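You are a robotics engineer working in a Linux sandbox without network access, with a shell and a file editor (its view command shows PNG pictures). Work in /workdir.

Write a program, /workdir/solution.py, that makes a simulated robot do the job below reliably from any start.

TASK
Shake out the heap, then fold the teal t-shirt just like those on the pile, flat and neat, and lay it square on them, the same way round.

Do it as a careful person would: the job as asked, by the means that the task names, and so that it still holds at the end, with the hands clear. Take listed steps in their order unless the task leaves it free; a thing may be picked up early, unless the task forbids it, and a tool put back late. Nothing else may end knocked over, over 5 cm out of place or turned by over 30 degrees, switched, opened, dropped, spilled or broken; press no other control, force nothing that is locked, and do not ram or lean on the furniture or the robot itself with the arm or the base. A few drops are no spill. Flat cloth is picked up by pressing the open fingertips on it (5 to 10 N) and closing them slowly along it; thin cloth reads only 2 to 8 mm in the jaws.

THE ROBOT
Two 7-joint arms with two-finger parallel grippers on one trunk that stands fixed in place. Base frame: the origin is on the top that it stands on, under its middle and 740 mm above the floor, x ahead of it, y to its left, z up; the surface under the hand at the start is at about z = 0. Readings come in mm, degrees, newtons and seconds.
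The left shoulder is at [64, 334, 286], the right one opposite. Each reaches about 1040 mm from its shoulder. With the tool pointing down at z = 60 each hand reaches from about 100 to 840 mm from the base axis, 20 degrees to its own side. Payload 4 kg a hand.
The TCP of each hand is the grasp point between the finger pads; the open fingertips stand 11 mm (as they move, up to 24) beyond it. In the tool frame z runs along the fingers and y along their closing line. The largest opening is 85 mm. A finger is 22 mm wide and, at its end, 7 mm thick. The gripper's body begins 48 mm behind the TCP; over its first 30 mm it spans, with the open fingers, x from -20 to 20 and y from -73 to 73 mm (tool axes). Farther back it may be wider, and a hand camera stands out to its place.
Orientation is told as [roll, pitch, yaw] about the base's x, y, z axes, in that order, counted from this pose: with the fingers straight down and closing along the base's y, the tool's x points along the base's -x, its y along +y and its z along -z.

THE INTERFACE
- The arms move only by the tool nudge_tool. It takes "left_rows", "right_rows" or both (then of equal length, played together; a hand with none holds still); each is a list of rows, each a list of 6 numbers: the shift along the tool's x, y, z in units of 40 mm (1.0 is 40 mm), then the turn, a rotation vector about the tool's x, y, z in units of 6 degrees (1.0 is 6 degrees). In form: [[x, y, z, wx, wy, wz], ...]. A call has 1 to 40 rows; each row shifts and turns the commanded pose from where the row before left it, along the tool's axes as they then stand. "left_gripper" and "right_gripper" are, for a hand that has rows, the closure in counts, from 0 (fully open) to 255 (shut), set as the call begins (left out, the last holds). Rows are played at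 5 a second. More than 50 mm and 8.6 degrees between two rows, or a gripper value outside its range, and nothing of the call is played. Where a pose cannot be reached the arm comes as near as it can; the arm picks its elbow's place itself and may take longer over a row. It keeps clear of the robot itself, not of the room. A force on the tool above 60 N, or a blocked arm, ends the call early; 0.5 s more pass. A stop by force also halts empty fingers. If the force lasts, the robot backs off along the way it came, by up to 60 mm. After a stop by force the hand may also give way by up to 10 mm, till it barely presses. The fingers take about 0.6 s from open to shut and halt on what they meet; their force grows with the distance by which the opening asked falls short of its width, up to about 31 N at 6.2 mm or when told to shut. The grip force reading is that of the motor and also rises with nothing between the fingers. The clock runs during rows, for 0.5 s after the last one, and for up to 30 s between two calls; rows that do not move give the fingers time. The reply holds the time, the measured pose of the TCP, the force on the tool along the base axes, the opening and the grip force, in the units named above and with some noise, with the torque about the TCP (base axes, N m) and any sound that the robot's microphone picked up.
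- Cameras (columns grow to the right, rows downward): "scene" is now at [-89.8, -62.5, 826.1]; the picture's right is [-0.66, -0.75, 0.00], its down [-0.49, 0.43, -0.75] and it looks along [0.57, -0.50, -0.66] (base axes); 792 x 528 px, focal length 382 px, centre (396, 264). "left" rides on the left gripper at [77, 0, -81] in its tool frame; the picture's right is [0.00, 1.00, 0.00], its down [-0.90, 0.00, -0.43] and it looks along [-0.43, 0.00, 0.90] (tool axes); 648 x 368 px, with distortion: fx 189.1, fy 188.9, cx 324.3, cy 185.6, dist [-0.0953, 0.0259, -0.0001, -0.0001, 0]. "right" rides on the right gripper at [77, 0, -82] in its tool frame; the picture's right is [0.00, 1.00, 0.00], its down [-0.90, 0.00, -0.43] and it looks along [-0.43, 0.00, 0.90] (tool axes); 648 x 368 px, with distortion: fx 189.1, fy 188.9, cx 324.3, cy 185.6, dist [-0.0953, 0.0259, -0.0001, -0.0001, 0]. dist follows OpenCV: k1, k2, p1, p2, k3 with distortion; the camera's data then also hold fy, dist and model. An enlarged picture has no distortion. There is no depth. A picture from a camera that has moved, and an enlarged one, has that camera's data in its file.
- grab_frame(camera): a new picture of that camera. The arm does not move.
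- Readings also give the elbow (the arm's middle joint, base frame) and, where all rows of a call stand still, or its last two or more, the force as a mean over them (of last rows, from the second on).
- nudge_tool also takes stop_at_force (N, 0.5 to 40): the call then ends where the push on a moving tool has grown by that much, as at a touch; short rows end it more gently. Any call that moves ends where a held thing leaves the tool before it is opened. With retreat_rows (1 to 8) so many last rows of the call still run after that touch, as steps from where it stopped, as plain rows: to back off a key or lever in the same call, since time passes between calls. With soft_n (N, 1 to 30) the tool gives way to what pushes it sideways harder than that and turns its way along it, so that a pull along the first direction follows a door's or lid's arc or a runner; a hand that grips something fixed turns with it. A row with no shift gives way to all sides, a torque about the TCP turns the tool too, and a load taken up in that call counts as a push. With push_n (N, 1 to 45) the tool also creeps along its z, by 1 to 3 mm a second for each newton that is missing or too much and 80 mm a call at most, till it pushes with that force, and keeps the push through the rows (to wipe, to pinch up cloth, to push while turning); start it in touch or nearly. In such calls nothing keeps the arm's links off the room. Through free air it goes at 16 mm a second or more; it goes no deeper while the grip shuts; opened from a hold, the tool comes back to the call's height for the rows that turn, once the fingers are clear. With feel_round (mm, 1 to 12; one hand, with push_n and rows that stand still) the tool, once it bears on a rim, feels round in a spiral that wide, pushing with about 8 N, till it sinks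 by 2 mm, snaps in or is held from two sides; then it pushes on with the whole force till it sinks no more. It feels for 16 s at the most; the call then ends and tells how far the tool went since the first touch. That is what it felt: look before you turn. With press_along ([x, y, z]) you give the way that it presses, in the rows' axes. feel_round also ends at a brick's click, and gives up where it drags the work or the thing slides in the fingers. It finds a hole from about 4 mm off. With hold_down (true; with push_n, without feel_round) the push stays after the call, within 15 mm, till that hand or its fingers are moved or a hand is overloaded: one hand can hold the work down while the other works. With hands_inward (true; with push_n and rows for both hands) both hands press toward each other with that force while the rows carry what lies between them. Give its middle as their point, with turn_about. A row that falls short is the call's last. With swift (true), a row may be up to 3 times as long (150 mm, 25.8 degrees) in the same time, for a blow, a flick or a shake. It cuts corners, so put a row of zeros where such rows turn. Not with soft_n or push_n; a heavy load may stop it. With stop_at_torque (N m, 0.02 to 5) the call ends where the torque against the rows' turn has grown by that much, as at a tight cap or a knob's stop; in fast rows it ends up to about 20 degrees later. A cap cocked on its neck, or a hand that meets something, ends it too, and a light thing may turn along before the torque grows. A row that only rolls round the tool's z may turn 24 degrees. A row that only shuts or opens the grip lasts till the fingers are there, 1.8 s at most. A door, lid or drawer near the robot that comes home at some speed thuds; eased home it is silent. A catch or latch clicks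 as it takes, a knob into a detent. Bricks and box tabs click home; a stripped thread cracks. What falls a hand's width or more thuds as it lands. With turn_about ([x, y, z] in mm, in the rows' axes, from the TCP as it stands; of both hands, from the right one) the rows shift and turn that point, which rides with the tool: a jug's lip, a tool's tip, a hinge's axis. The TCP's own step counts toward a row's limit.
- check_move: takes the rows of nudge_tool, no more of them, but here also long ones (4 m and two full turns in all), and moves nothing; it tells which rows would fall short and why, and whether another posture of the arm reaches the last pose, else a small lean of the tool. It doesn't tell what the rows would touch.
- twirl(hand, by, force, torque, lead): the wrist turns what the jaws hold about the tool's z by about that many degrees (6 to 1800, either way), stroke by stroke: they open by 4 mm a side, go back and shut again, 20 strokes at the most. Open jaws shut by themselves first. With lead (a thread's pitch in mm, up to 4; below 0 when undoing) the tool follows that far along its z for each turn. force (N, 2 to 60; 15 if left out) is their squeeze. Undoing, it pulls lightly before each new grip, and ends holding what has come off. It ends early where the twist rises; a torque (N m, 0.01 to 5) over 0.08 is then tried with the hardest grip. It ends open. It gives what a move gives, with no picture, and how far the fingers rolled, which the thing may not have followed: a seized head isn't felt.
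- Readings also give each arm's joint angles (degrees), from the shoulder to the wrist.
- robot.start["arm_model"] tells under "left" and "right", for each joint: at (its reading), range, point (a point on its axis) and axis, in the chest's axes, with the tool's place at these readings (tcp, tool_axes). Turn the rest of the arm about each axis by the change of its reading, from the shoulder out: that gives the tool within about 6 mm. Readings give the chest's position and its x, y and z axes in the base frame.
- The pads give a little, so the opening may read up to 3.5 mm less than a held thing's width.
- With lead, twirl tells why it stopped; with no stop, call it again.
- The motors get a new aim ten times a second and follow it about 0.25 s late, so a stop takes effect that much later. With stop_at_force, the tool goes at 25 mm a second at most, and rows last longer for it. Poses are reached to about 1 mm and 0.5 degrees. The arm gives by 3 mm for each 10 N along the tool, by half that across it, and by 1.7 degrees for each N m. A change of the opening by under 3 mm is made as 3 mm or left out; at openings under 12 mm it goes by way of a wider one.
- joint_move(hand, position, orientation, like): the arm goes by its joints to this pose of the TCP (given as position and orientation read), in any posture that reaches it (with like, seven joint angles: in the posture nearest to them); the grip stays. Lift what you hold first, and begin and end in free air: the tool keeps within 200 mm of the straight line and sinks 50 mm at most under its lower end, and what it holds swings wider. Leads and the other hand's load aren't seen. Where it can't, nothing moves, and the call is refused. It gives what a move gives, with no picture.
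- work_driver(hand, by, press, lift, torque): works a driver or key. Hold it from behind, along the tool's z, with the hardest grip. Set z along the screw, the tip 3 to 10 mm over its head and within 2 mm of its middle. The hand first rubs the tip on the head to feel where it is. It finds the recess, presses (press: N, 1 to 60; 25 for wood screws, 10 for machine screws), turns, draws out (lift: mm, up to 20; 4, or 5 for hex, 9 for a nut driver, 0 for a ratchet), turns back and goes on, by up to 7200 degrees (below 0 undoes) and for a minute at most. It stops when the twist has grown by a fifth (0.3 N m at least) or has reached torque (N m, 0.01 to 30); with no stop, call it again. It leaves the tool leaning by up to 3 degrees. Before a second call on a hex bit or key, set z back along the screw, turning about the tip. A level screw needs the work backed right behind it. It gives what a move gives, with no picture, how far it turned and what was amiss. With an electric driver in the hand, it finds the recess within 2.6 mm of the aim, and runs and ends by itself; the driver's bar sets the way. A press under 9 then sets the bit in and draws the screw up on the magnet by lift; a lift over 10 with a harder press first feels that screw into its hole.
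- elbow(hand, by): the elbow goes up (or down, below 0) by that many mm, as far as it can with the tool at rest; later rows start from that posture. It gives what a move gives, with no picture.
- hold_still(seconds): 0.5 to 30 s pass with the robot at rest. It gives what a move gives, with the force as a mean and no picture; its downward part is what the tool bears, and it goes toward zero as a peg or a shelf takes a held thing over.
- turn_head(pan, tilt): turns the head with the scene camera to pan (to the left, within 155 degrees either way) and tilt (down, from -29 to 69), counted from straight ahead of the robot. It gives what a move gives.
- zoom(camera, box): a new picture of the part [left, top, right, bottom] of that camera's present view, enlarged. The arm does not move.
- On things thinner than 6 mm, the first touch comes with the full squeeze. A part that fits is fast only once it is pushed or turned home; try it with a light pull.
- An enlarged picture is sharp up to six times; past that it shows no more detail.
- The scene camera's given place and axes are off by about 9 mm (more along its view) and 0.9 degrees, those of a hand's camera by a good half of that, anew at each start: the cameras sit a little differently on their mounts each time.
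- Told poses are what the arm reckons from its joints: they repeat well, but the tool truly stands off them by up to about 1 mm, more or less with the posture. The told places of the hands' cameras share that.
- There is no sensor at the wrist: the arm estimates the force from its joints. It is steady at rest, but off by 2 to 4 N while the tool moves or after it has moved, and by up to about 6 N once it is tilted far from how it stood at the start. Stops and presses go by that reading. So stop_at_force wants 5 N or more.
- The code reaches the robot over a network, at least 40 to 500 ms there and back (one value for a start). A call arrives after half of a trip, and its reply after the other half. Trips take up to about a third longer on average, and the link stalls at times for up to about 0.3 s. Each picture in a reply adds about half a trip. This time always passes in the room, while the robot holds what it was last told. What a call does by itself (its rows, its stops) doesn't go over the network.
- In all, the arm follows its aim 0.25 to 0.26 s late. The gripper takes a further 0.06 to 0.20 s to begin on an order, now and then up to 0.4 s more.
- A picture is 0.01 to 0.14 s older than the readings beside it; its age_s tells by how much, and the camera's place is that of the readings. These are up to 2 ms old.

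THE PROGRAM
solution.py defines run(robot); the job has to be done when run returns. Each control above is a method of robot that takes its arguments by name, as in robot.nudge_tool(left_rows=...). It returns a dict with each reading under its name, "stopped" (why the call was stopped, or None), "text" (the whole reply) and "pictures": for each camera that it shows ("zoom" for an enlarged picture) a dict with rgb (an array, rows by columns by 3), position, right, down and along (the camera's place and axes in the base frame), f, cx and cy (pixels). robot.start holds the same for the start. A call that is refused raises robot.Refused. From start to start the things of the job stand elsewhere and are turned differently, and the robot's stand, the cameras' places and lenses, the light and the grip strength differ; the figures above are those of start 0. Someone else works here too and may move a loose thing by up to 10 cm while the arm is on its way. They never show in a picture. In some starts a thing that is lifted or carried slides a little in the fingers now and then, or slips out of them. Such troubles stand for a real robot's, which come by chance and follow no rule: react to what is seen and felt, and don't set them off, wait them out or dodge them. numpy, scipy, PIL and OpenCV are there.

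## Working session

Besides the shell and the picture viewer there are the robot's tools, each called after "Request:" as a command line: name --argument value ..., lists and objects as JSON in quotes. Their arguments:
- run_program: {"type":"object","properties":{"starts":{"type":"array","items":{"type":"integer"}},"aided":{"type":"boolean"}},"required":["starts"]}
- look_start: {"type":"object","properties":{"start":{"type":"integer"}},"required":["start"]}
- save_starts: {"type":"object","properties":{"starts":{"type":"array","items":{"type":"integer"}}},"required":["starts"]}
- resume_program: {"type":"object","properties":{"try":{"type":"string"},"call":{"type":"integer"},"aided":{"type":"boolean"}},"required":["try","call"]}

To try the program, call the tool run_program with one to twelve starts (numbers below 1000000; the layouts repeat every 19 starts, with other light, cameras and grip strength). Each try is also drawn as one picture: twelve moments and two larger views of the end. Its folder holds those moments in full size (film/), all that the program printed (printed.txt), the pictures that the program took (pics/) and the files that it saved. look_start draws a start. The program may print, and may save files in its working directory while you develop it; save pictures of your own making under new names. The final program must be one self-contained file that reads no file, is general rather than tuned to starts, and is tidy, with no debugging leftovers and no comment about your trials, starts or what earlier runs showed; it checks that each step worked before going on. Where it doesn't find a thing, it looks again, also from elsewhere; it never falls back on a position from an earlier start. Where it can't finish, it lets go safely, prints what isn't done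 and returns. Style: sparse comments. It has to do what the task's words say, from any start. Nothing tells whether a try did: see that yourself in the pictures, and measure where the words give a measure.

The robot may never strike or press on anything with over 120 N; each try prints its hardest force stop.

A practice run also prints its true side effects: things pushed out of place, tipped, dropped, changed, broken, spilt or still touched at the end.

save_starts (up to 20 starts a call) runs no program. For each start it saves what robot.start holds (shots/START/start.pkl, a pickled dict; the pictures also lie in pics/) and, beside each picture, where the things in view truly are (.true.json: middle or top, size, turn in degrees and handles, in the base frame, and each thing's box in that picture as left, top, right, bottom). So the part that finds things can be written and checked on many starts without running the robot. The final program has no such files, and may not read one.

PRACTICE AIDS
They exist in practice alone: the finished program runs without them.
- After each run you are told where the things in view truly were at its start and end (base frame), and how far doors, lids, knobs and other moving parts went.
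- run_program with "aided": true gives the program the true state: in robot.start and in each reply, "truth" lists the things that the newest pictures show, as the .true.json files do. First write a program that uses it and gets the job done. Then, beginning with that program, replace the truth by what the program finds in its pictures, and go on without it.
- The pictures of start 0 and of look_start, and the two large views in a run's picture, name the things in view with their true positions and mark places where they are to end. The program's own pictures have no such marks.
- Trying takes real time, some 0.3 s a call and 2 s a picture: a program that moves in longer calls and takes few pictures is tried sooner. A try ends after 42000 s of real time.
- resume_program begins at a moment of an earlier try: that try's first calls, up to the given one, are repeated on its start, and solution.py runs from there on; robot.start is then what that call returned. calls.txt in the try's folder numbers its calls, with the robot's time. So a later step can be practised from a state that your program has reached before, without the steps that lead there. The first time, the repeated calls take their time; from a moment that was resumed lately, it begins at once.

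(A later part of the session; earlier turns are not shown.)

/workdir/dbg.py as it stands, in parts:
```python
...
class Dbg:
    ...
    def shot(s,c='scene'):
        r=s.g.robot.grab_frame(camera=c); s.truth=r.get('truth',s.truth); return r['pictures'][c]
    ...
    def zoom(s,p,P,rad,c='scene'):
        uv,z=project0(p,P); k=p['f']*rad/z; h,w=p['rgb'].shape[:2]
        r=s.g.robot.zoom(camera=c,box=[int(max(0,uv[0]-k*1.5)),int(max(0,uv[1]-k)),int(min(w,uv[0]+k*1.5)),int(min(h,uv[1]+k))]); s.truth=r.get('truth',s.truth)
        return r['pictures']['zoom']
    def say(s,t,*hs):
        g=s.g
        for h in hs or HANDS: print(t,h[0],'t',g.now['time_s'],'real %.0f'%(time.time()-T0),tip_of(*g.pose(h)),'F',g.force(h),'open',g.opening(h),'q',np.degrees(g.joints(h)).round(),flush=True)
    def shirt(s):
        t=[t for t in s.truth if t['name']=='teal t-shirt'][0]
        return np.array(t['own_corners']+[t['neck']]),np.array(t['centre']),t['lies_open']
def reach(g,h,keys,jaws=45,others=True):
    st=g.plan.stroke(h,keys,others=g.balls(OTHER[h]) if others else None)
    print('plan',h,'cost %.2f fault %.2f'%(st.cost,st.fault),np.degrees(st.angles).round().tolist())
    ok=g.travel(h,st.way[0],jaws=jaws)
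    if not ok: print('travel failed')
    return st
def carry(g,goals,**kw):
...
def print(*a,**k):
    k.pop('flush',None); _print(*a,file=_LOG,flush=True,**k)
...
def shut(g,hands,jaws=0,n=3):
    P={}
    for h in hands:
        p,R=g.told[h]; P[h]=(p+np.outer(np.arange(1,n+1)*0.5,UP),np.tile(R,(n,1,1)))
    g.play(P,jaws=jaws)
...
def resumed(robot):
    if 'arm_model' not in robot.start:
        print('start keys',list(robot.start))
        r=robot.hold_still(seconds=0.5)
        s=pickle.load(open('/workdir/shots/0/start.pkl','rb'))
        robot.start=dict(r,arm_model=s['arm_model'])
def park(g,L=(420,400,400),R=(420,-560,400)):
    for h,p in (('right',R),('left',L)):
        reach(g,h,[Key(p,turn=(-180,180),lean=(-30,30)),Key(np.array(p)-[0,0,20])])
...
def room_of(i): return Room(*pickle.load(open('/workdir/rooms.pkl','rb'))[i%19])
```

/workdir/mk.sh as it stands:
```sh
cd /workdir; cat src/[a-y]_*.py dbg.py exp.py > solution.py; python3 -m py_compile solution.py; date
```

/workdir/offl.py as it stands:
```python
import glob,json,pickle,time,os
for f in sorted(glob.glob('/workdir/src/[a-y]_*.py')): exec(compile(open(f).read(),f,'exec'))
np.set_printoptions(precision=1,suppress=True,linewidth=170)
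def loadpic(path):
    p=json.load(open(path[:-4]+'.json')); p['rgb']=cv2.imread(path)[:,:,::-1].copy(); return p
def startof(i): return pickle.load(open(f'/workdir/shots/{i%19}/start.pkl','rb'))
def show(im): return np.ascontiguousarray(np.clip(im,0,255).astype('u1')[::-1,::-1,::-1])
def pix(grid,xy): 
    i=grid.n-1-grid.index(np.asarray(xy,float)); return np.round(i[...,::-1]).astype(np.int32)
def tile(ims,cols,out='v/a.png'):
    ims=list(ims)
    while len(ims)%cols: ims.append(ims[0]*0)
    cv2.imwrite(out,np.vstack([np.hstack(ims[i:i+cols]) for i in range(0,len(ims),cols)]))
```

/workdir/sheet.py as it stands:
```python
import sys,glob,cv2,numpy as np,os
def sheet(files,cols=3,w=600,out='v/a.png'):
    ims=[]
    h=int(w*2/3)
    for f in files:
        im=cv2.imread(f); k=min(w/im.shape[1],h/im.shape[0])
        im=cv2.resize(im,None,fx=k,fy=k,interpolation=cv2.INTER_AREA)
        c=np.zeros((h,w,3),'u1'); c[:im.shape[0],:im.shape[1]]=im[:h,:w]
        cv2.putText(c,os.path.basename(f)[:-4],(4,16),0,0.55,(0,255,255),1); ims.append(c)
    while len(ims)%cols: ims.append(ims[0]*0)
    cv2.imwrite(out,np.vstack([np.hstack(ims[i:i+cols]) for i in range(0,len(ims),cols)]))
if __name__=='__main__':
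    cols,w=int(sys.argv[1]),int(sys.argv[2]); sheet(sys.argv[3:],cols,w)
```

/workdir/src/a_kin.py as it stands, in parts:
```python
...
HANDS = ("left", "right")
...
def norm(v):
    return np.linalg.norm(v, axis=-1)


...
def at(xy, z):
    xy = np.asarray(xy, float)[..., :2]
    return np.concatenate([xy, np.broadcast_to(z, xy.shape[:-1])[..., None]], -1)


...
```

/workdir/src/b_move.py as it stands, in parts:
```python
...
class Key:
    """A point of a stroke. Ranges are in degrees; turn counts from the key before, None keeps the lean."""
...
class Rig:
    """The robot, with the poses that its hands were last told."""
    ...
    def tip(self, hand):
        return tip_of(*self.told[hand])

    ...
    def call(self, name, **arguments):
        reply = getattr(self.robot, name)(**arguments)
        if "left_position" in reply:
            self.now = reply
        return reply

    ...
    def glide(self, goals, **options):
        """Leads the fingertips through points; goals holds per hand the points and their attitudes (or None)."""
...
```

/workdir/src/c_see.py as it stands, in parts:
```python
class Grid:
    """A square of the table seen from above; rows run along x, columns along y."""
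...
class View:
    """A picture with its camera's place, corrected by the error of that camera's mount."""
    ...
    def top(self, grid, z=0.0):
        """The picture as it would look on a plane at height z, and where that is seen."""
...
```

View /workdir/v/a.png

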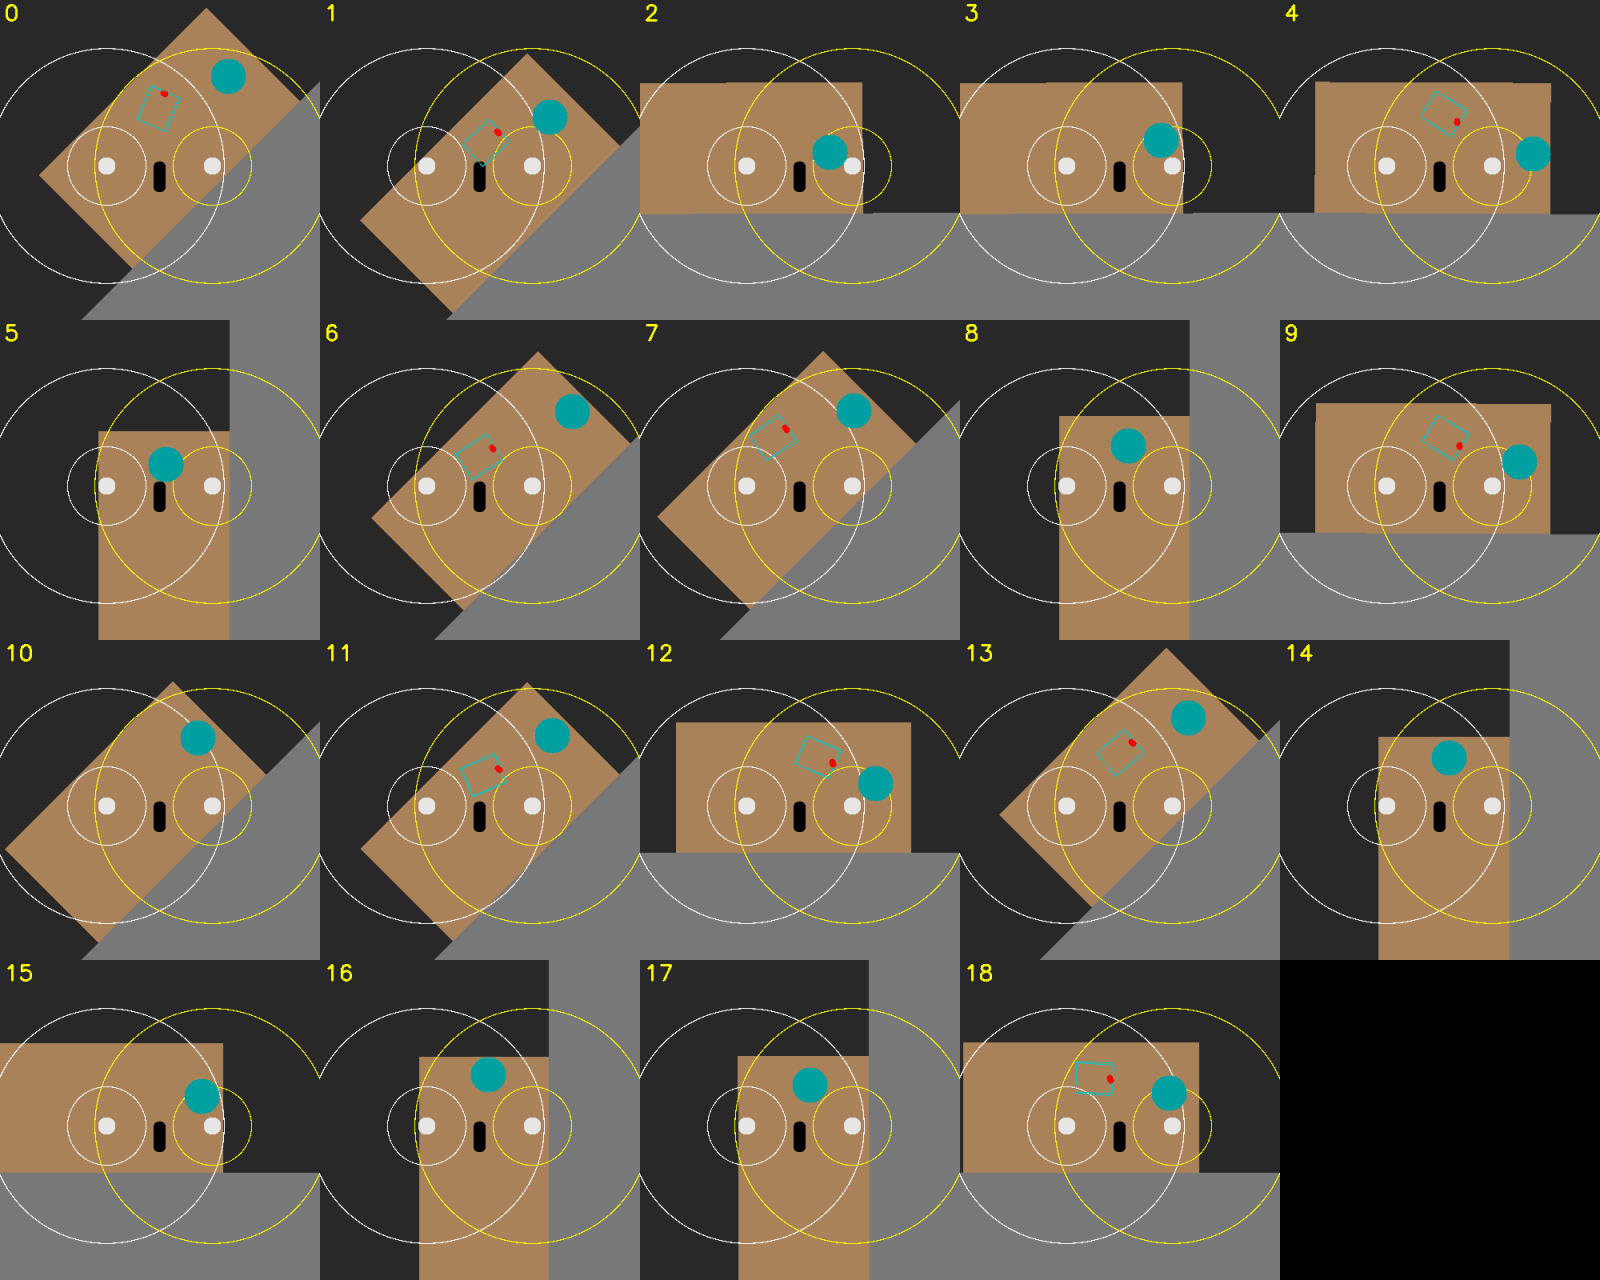

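```bash
cd /workdir && ls runs/010_start48/pics | grep png; python3 sheet.py 4 400 $(for s in 10 29 48 67 86 105 124 143; do ls runs/010_start$s/pics/*zoom.png | tail -2; done); sed -n '/^def run/,$p' runs/010_start48/solution.py
```

```text
000_left.png
000_right.png
000_scene.png
010_scene.png
011_zoom.png
015_right.png
020_scene.png
024_scene.png
025_zoom.png
036_scene.png
037_zoom.png
def run(robot):
    g=Rig(robot); d=Dbg(g); g.plan.room=room10()
    rng=np.random.default_rng(int(robot.start['pictures']['scene']['f']*10))
    C,mid,_=d.shirt()
    c=C[2]*0.88+0.12*mid
    yaw=np.degrees(bearing(mid-c))
    d.aim([450,-150,0])
    st=reach(g,'left',[Key(at(c,140),turn=yaw,lean=(-30,30)),Key(at(c,0))])
    reach(g,'right',[Key([520,-480,330],turn=(-180,180),lean=(-30,30)),Key([520,-480,300])])
    g.glide({'left':(at(c,2),None)}); shut(g,['left']); d.say('shut','left')
    tw=rng.uniform(-90,90)
    carry(g,{'left':[Key(at(c,100)),Key([470,-300,520],turn=(tw-40,tw+40),lean=(-85,85),roll=(-60,60)),Key([470,-270,400],turn=(-20,20),lean=(-85,85),roll=(-60,60)),Key([470,60,230],turn=(-60,60),lean=(-85,85),roll=(-60,60))]},speed=300); d.say('tail','left')
    p=d.shot(); d.zoom(p,[470,-150,0],250); C,mid,_=d.shirt(); print(C)
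    c=C[3]+unit(mid-C[3])*[15,15,0]; yaw=np.degrees(bearing(mid-c))
    st=reach(g,'right',[Key(at(c,140),turn=yaw,lean=(-30,30)),Key(at(c,0))])
    d.shot('right')
    g.glide({'right':(at(c,1),None)}); shut(g,['right']); d.say('shut')
    W=400; y0=-170
    carry(g,{'right':[Key(at(c,100)),Key([560,y0-W/2,470],turn=(-40,40),lean=(-85,85),roll=(-60,60))],'left':[Key(g.tip('left')+[0,0,60]),Key([560,y0+W/2,470],turn=(-90,90),lean=(-85,85),roll=(-60,60))]},speed=300); d.say('up')
    p=d.shot(); print(d.shirt())
    for i in range(4):
        g.glide({'left':(g.tip('left')+[0,8,0],None),'right':(g.tip('right')-[0,8,0],None)}); W+=16; d.say('wide %d'%W)
        if g.force('right')[1]-g.force('left')[1]>7: break
    p=d.shot(); d.zoom(p,[560,y0,280],300); print(d.shirt())
    F=dict(turn=(-30,30),lean=(-85,85),roll=(-60,60))
    carry(g,{h:[Key([650,y0+s*W/2,340],**F),Key([560,y0+s*W/2,230],**F),Key([400,y0+s*W/2,80],**F),Key([290,y0+s*W/2,15],**F)] for h,s in (('left',1),('right',-1))}); d.say('laid')
    shut(g,HANDS,45)
    g.glide({h:(g.tip(h)+[0,0,120],None) for h in HANDS}); d.say('off')
    reach(g,'right',[Key([420,-560,400],turn=(-180,180),lean=(-30,30)),Key([420,-560,380])])
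    reach(g,'left',[Key([420,400,400],turn=(-180,180),lean=(-30,30)),Key([420,400,380])])
    d.say('away')
    p=d.shot(); d.zoom(p,[450,-170,0],260); print(d.shirt())
    g.call('hold_still',seconds=3); d.say('still','right')
```

View /workdir/v/a.png

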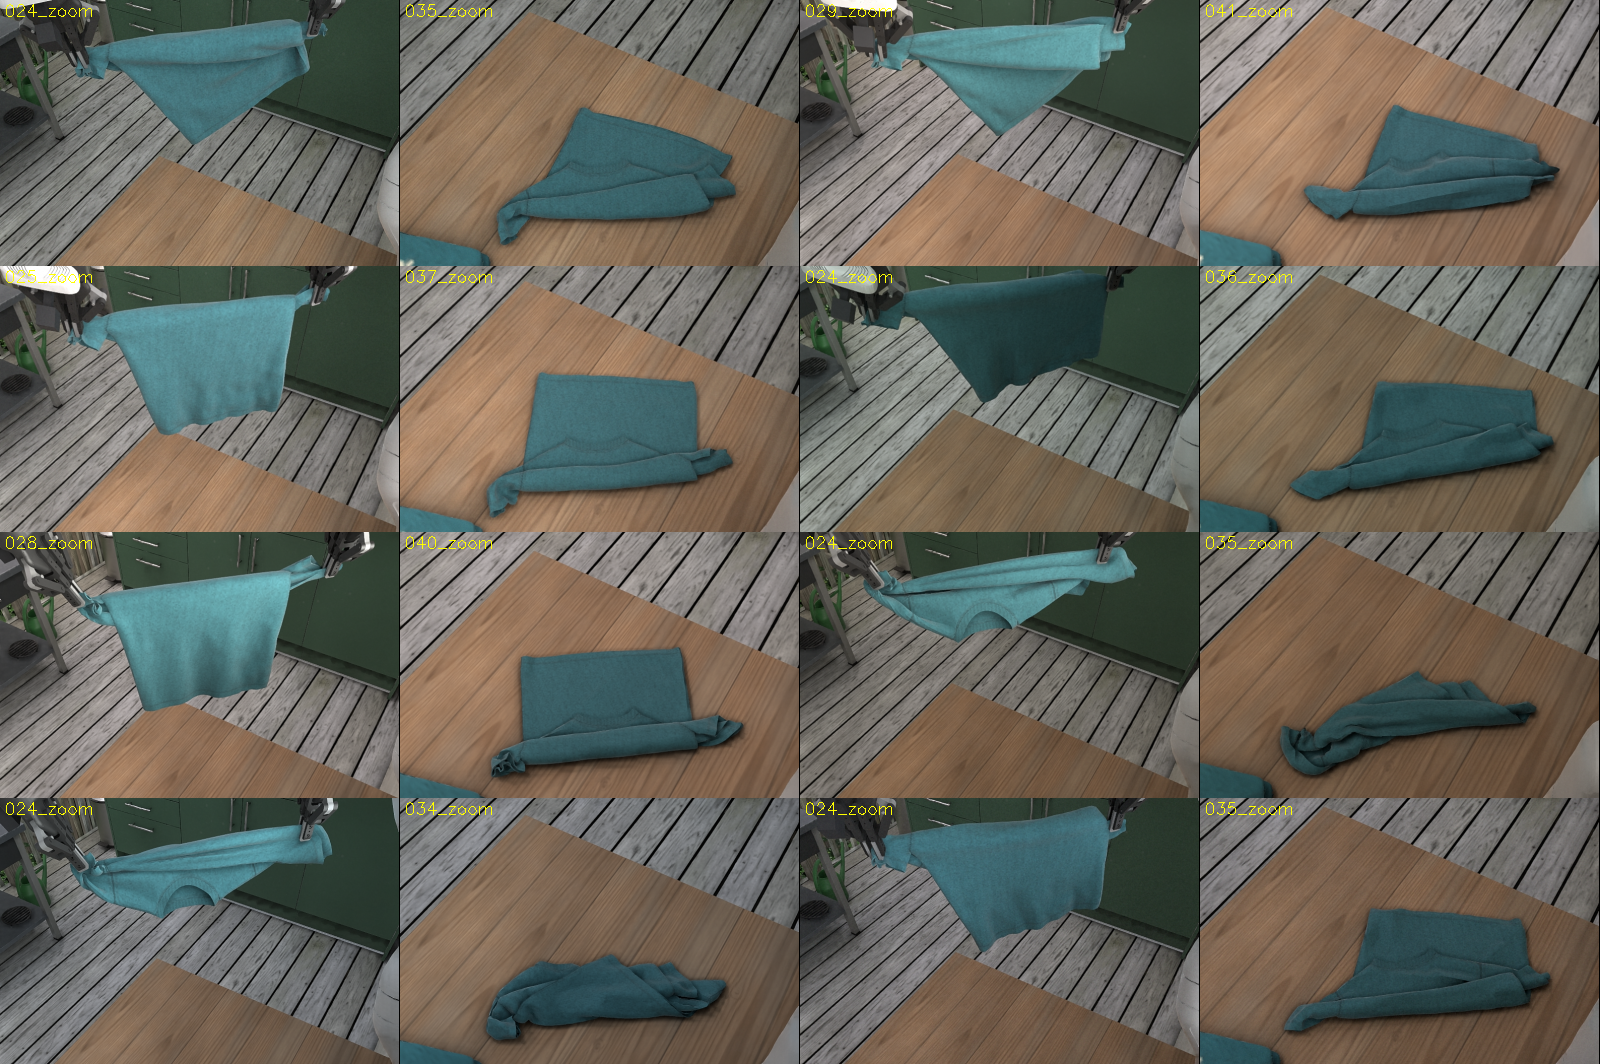

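```bash
cd /workdir && cat > t3.py <<'E'
from offl import *
import sys
def ortho(path,mid,reach=280,cell=0.7,z=3,mount=np.zeros(6),lines=True):
    p=loadpic(path); v=View(p,'scene',{'scene':mount},np.zeros((0,4)))
    g=Grid(mid,reach,cell); rgb,seen=v.top(g,z); im=show(rgb*1.3)
    if lines:
        for x in range(-1000,1000,50):
            a=pix(g,[x,x]); 
            cv2.line(im,(0,int(a[1])),(12,int(a[1])),(0,255,255),1); cv2.putText(im,str(x),(14,int(a[1])+4),0,0.4,(0,255,255))
            cv2.line(im,(int(a[0]),0),(int(a[0]),12),(0,255,255),1); cv2.putText(im,str(x),(int(a[0])-14,24),0,0.4,(0,255,255))
            for y in range(-1000,1000,50): cv2.circle(im,tuple(pix(g,[x,y]).tolist()),1,(0,255,255),-1)
    return im
if __name__=='__main__':
    tile([ortho('runs/012_start48/pics/063_zoom.png',(450,-140)),ortho('runs/010_start105/pics/040_zoom.png',(450,-140))],2)
E
python3 t3.py
```

```text
Traceback (most recent call last):
  File "/workdir/t3.py", line 14, in <module>
    tile([ortho('runs/012_start48/pics/063_zoom.png',(450,-140)),ortho('runs/010_start105/pics/040_zoom.png',(450,-140))],2)
                                                                 ~~~~~^^^^^^^^^^^^^^^^^^^^^^^^^^^^^^^^^^^^^^^^^^^^^^^^^^
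  File "/workdir/t3.py", line 4, in ortho
    p=loadpic(path); v=View(p,'scene',{'scene':mount},np.zeros((0,4)))
  File "/workdir/offl.py", line 5, in loadpic
    p=json.load(open(path[:-4]+'.json')); p['rgb']=cv2.imread(path)[:,:,::-1].copy(); return p
                ~~~~^^^^^^^^^^^^^^^^^^^
FileNotFoundError: [Errno 2] No such file or directory: 'runs/010_start105/pics/040_zoom.json'
```

View /workdir/v/a.png

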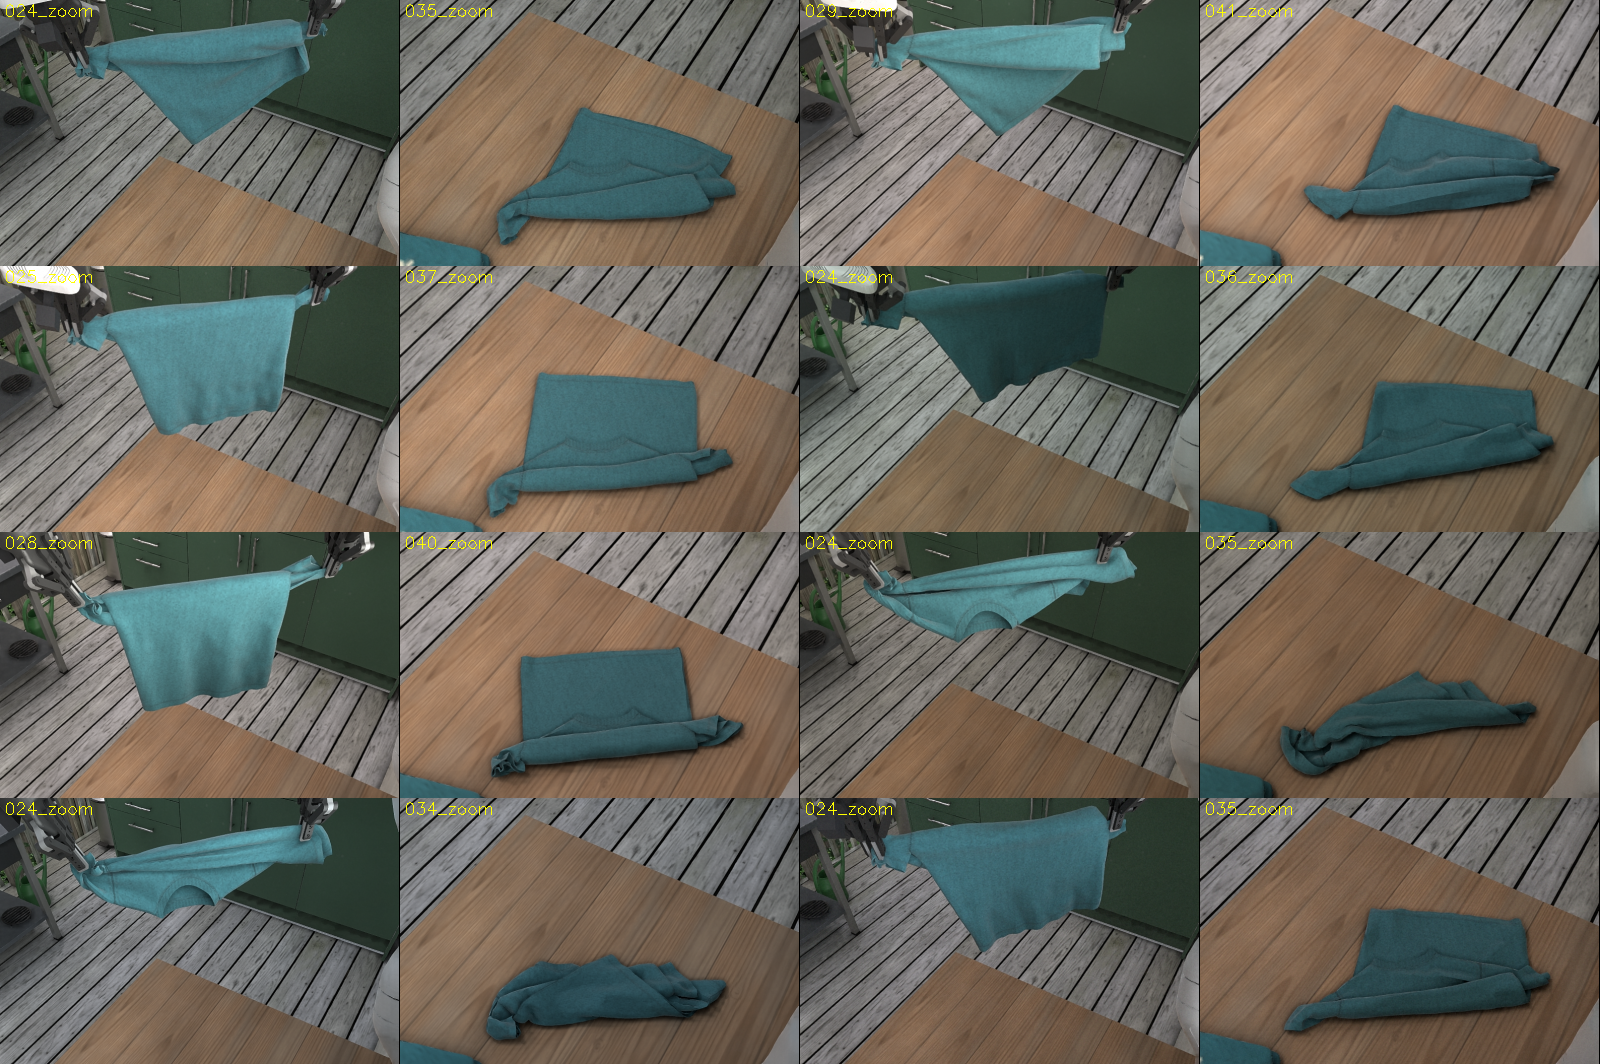

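```bash
cd /workdir && f=$(ls runs/010_start*/pics/040_zoom.png | head -1); sed -i "s#runs/010_start105/pics/040_zoom.png#$f#" t3.py && python3 t3.py
```

```text
(no output)
```

View /workdir/v/a.png

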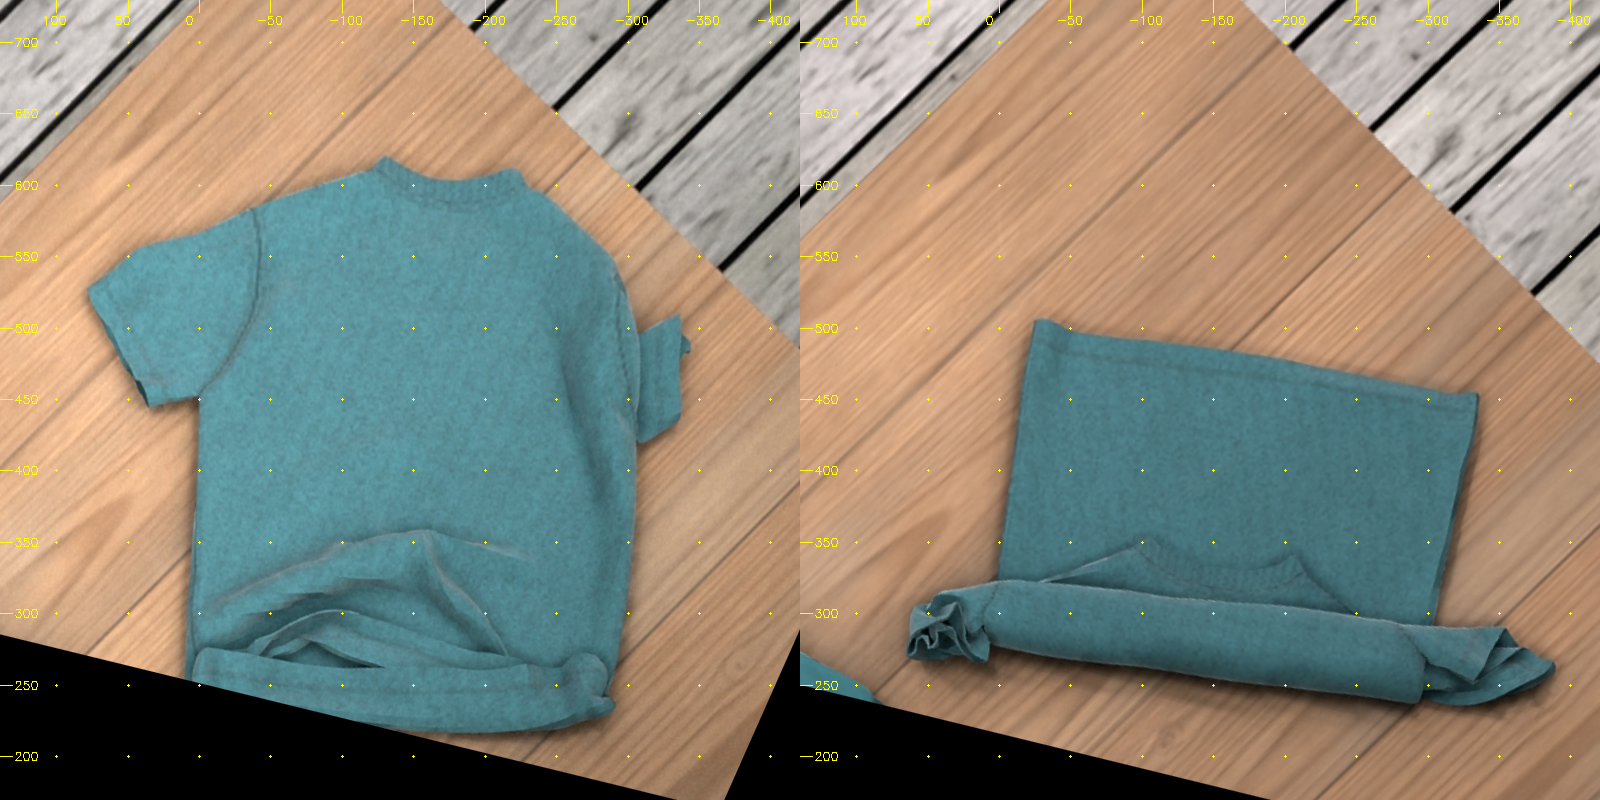

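```bash
cd /workdir && cat >> dbg.py <<'E'
def variant():
    import os
    for i in range(100):
        try: os.close(os.open('/tmp/claim_%d'%i,os.O_CREAT|os.O_EXCL)); print('variant',i); return i
        except FileExistsError: pass
def pinch(g,pts,yaws,jaws=40,z=0,above=110):
    for h in pts: reach(g,h,[Key(at(pts[h],above),turn=yaws[h],lean=(-40,40)),Key(at(pts[h],z))],jaws=jaws)
    g.glide({h:(at(pts[h],z),None) for h in pts}); shut(g,list(pts))
def letgo(g,hands,jaws=40,d=(0,0,110)):
    shut(g,hands,jaws); g.glide({h:(g.tip(h)+d,None) for h in hands})
E
sed -i 's#^cd /workdir;#cd /workdir; rm -f /tmp/claim_*;#' mk.sh
cat > exp.py <<'E'
def run(robot):
    resumed(robot); V=variant()
    g=Rig(robot); d=Dbg(g); g.plan.room=room_of(10)
    pts={'left':np.array([586.,-62]),'right':np.array([568.,-262])}
    pinch(g,pts,{'left':90+15,'right':90-42}); d.say('shut')
    d.shot('left')
    W=215; y0=-150; S=(('left',1),('right',-1))
    T=dict(lean=(-85,85),roll=(-60,60))
    def K(x,z,s,turn=(-5,5)): return Key([x,y0+s*W/2,z],turn=turn,**T)
    first={'left':(-20,-10),'right':(35,45)}
    if V==0: path=[(600,440),(680,430),(600,385),(420,200),(290,50),(215,10)]
    else: path=[(400,450),(215,430),(290,385),(470,200),(590,50),(665,10)]
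    carry(g,{h:[Key(at(pts[h],60)),K(*path[0],s,first[h]),K(*path[1],s)] for h,s in S},speed=280); d.say('up')
    p=d.shot(); d.zoom(p,[path[1][0],y0,230],300)
    carry(g,{h:[K(*q,s) for q in path[2:]] for h,s in S},speed=250); d.say('laid')
    letgo(g,HANDS); d.say('off')
    park(g,R=(520,-500,400))
    p=d.shot(); d.zoom(p,[430,-150,0],260); print(d.shirt())
    g.call('hold_still',seconds=1); d.say('still','right')
E
sh mk.sh
```

```text
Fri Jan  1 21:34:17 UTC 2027
```

Request:
resume_program --try "012_start48" --call 47 --aided true

```text
start 48: the program ran to its end; ended at 151 s after 20 calls; force stops 0; side effects: none; picture: runs/013_start48/film.png
truly, at the start (base frame, mm): teal t-shirt middle [485.0, -241.0, 32.0], its own corners (two of the hem, then the upper outer ends) [[545.0, -188.0, 1.0], [492.0, -239.0, 1.0], [387.0, -190.0, 1.0], [574.0, -269.0, 1.0]], the middle of its top edge [403.0, -271.0, 5.0], 20% lying open
truly, at the end (base frame, mm): teal t-shirt middle [352.0, -157.0, 6.0], its own corners (two of the hem, then the upper outer ends) [[542.0, -236.0, 2.0], [524.0, -74.0, 2.0], [259.0, 58.0, 1.0], [332.0, -324.0, 16.0]], the middle of its top edge [196.0, -159.0, 8.0], 80% lying open
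```

Request:
resume_program --try "012_start48" --call 47 --aided true

```text
start 48: the program ran to its end; ended at 152 s after 19 calls; force stops 0; side effects: none; picture: runs/014_start48/film.png
truly, at the start (base frame, mm): teal t-shirt middle [485.0, -241.0, 32.0], its own corners (two of the hem, then the upper outer ends) [[545.0, -188.0, 1.0], [492.0, -239.0, 1.0], [387.0, -190.0, 1.0], [574.0, -269.0, 1.0]], the middle of its top edge [403.0, -271.0, 5.0], 20% lying open
truly, at the end (base frame, mm): teal t-shirt middle [524.0, -158.0, 6.0], its own corners (two of the hem, then the upper outer ends) [[292.0, -298.0, 13.0], [308.0, -10.0, 15.0], [648.0, 4.0, 1.0], [625.0, -323.0, -5.0]], the middle of its top edge [720.0, -168.0, 2.0], 87% lying open
```

```bash
cd /workdir; ls -l --time-style=full-iso /tmp/claim_*; cat runs/01[34]_*/log.txt | cut -c1-220; python3 sheet.py 3 530 runs/01[34]_*/pics/*_{left,zoom}.png
```

```text
-rwxr-xr-x 1 agent agent 0 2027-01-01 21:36:59.133233572 +0000 /tmp/claim_0
-rwxr-xr-x 1 agent agent 0 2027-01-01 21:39:31.776460478 +0000 /tmp/claim_1
variant 0
plan left cost 0.00 fault 0.00 [[105.0, 0.0, 0.0], [105.0, 0.0, 0.0]]
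plan right cost 0.00 fault 0.00 [[48.0, 0.0, 0.0], [48.0, 0.0, 0.0]]
shut l t 123.5 real 177 [586.1 -62.    2.2] F [-1.   0.4  0.9] open 3.1 q [36. 63. -1. 54.  0. 63. 38.]
shut r t 123.5 real 177 [ 567.9 -259.9    2.6] F [-0.8  0.6  0.1] open 3.1 q [   7.   47.   -2.   92.    2.   41. -141.]
up l t 127.1 real 216 [678.1 -44.2 433. ] F [-0.1 -1.5 -1.8] open 3.1 q [40. 33.  2. 46. 17. 68. 51.]
up r t 127.1 real 216 [ 679.4 -253.3  431.2] F [-1.3  3.4 -1.3] open 2.8 q [   4.   36.   -9.   30.    5.   98. -102.]
laid l t 131.3 real 253 [217.1 -42.7  11.2] F [ 0.5 -3.5  0.7] open 3.1 q [ 69.  40.   1. 108.   1.  38.  17.]
laid r t 131.3 real 253 [ 216.1 -256.7   10.8] F [ 1.9  2.2 -2.2] open 2.8 q [   4.   36.   -8.  136.   -7.   30. -100.]
off l t 134.6 real 273 [214.7 -41.1 121.1] F [-0.5  1.6 -0.8] open 40.3 q [ 68.  28.   0. 102.   1.  56.  17.]
off r t 134.6 real 273 [ 214.6 -258.4  122.4] F [ 1.4  0.7 -2.9] open 40.9 q [   4.   16.   -7.  130.   -7.   56. -102.]
plan right cost 0.00 fault 0.00 [[-91.0, -0.0, 0.0], [-91.0, -0.0, 0.0]]
plan left cost 0.00 fault 0.00 [[159.0, 0.0, 0.0], [159.0, 0.0, 0.0]]
(array([[ 542., -236.,    2.],
       [ 524.,  -74.,    2.],
       [ 259.,   58.,    1.],
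       [ 332., -324.,   16.],
       [ 196., -159.,    8.]]), array([ 352., -157.,    6.]), 0.8)
still r t 151.4 real 287 [ 520.1 -500.3  399.6] F [ 1.  -0.5 -3.7] open 45.0 q [-21.  26.  -2.  51.   1. 103. 109.]
variant 1
plan left cost 0.00 fault 0.00 [[105.0, 0.0, 0.0], [105.0, 0.0, 0.0]]
plan right cost 0.00 fault 0.00 [[48.0, 0.0, 0.0], [48.0, 0.0, 0.0]]
shut l t 123.5 real 24 [586.1 -62.    2.2] F [-1.   0.4  0.9] open 3.1 q [36. 63. -1. 54.  0. 63. 38.]
shut r t 123.5 real 24 [ 567.9 -259.9    2.6] F [-0.8  0.6  0.1] open 3.1 q [   7.   47.   -2.   92.    2.   41. -141.]
up l t 127.6 real 64 [213.2 -42.6 430.5] F [-1.5 -3.3 -1.1] open 3.1 q [ 51.   7. -15.  73.  -3.  92.  21.]
up r t 127.6 real 64 [ 214.4 -255.8  429.6] F [ 2.8  3.2 -2.5] open 2.8 q [-44. -29.  -7. 102. -27. 109. -64.]
laid l t 132.0 real 105 [664.9 -45.   13.4] F [-1.5  0.3 -1.5] open 3.1 q [30. 58. -6. 65.  9. 41. 49.]
laid r t 132.0 real 105 [ 664.2 -254.2   10.5] F [-0.3  2.4  0.4] open 2.8 q [ -14.   54.  -30.   83.   26.   38. -113.]
off l t 134.9 real 121 [665.5 -42.6 123.6] F [-0.4  1.9 -2.3] open 40.3 q [29. 51. -7. 60.  8. 54. 50.]
off r t 134.9 real 121 [ 665.5 -256.6  122.2] F [ 0.7 -0.3 -3.5] open 39.7 q [ -16.   46.  -34.   78.   21.   52. -111.]
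plan right cost 0.00 fault 0.00 [[-91.0, -0.0, 0.0], [-91.0, -0.0, 0.0]]
plan left cost 0.00 fault 0.00 [[70.0, -0.0, 0.0], [70.0, -0.0, 0.0]]
(array([[ 292., -298.,   13.],
       [ 308.,  -10.,   15.],
       [ 648.,    4.,    1.],
       [ 625., -323.,   -5.],
       [ 720., -168.,    2.]]), array([ 524., -158.,    6.]), 0.87)
still r t 151.9 real 133 [ 519.9 -499.9  399.8] F [-0.2 -0.9 -4. ] open 45.0 q [-21.  26.  -2.  51.   1. 103. 109.]
```

View /workdir/v/a.png

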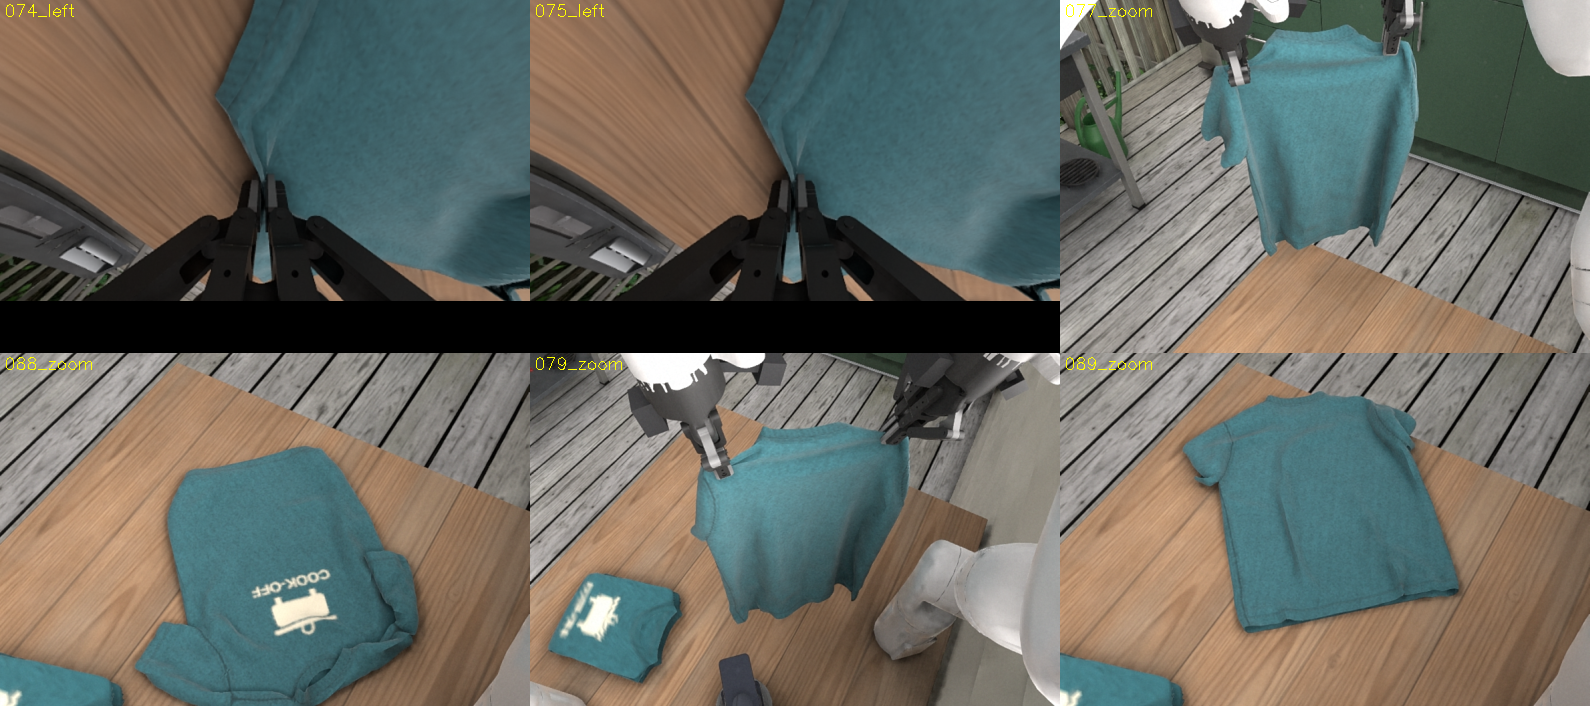

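```bash
cd /workdir && python3 -c "
from t3 import *
tile([ortho('runs/013_start48/pics/088_zoom.png',(420,-150)),ortho('runs/014_start48/pics/089_zoom.png',(500,-150))],2)"; tail -3 runs/014_start48/calls.txt
```

```text
64 150.3 s grab_frame
65 150.4 s zoom
66 151.9 s hold_still
```

View /workdir/v/a.png

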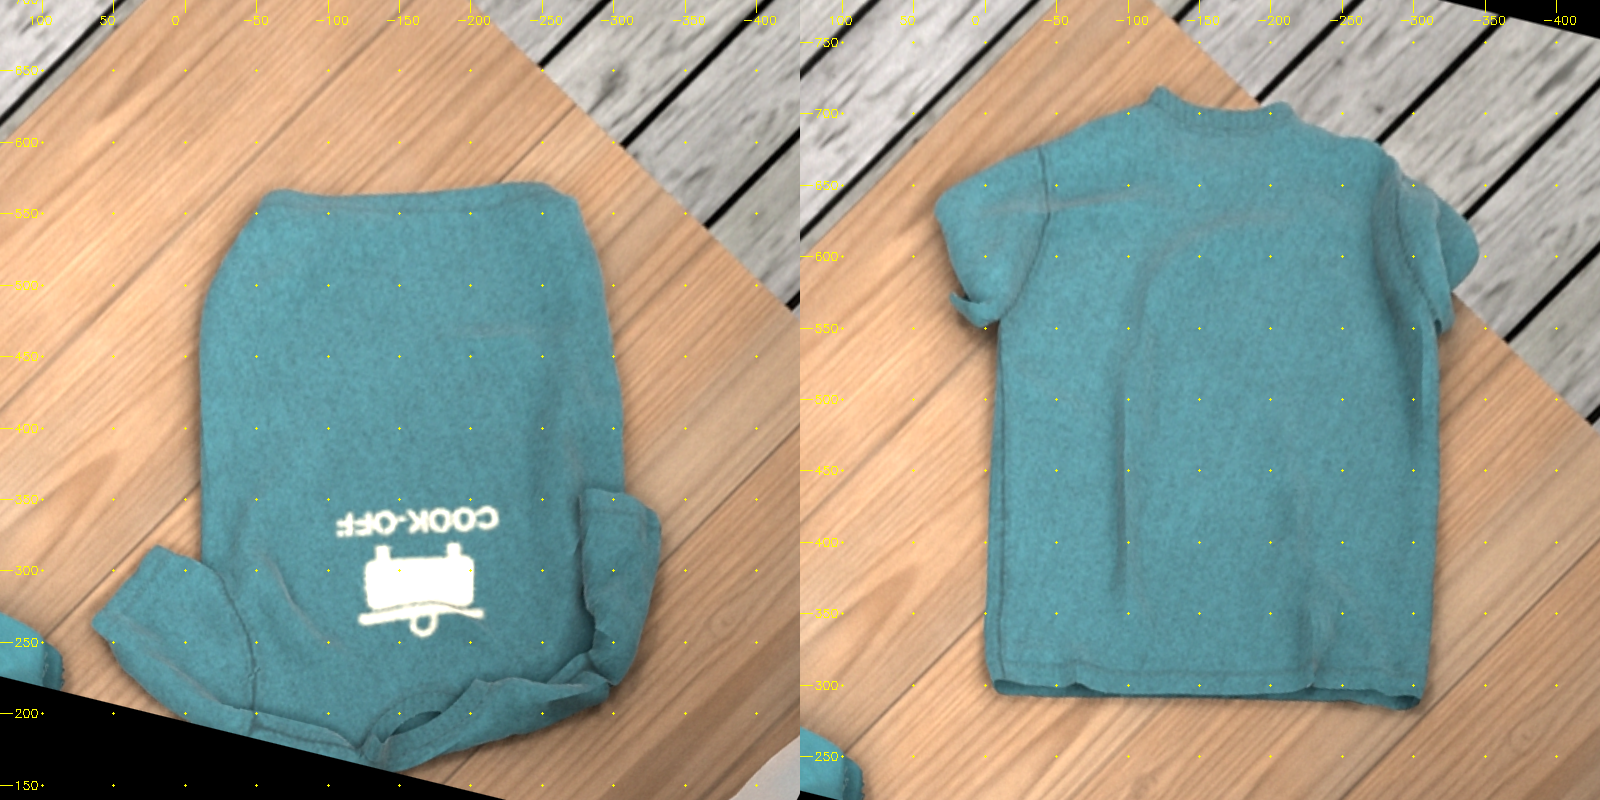

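```bash
cd /workdir && cat > exp.py <<'E'
def arc(a,b,hf=0.85,n=6,zend=10):
    a,b=np.array(a,float),np.array(b,float); r=norm(b-a)/2
    return [at(a+(b-a)*(1-np.cos(t))/2,hf*r*np.sin(t)+zend*t/np.pi) for t in np.linspace(0,np.pi,n+1)[1:]]
def run(robot):
    resumed(robot); V=variant()
    g=Rig(robot); d=Dbg(g); g.plan.room=room_of(10)
    T=dict(turn=(-3,3),lean=(-60,60),roll=(-5,5))
    pts={'left':np.array([308.,-30]),'right':np.array([300.,-280])}
    pinch(g,pts,{'left':90,'right':90},jaws=36); d.say('shut')
    carry(g,{h:[Key(at(pts[h],25),**T),Key(at(pts[h]+(-70,30),20),**T),Key(at(pts[h]+(-75,32),6),**T)] for h in HANDS},speed=150)
    letgo(g,HANDS,25,(-15,0,100))
    park(g,R=(520,-500,400))
    p=d.shot(); d.zoom(p,[430,-130,0],280); print(d.shirt())
    g.call('hold_still',seconds=1); d.say('still','right')
E
sh mk.sh
```

```text
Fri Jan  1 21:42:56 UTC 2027
```

Request:
resume_program --try "014_start48" --call 66 --aided true

```text
start 48: the program ran to its end; ended at 184 s after 13 calls; force stops 0; side effects: none; picture: runs/015_start48/film.png
truly, at the start (base frame, mm): teal t-shirt middle [485.0, -241.0, 32.0], its own corners (two of the hem, then the upper outer ends) [[545.0, -188.0, 1.0], [492.0, -239.0, 1.0], [387.0, -190.0, 1.0], [574.0, -269.0, 1.0]], the middle of its top edge [403.0, -271.0, 5.0], 20% lying open
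truly, at the end (base frame, mm): teal t-shirt middle [442.0, -144.0, 5.0], its own corners (two of the hem, then the upper outer ends) [[208.0, -275.0, 15.0], [227.0, 22.0, 13.0], [583.0, 16.0, 1.0], [549.0, -334.0, 14.0]], the middle of its top edge [639.0, -161.0, 2.0], 91% lying open
```

```bash
cd /workdir; grep -v '^plan.*fault 0.00' runs/015_*/log.txt | cut -c1-200; tail -1 runs/015_*/calls.txt; python3 -c "
from t3 import *
tile([ortho(sorted(glob.glob('runs/015_start48/pics/*_zoom.png'))[-1],(430,-130))],1)"
```

```text
variant 0
shut l t 168.9 real 161 [305.9 -31.4   4.7] F [-0.7  2.2  1.6] open 1.9 q [  61.   40.    8.  108.  -11.   32. -136.]
shut r t 168.9 real 161 [ 300.4 -278.5    1.8] F [ 1.1  0.  -0.1] open 2.8 q [  36.   33.    7.  138.   32.   19. -150.]
(array([[ 208., -275.,   15.],
       [ 227.,   22.,   13.],
       [ 583.,   16.,    1.],
       [ 549., -334.,   14.],
       [ 639., -161.,    2.]]), array([ 442., -144.,    5.]), 0.91)
still r t 184.1 real 196 [ 519.5 -499.6  400.3] F [ 1.  -0.7 -2.5] open 45.0 q [-23.  26.  -5.  51.   2. 103. -14.]
79 184.1 s hold_still
```

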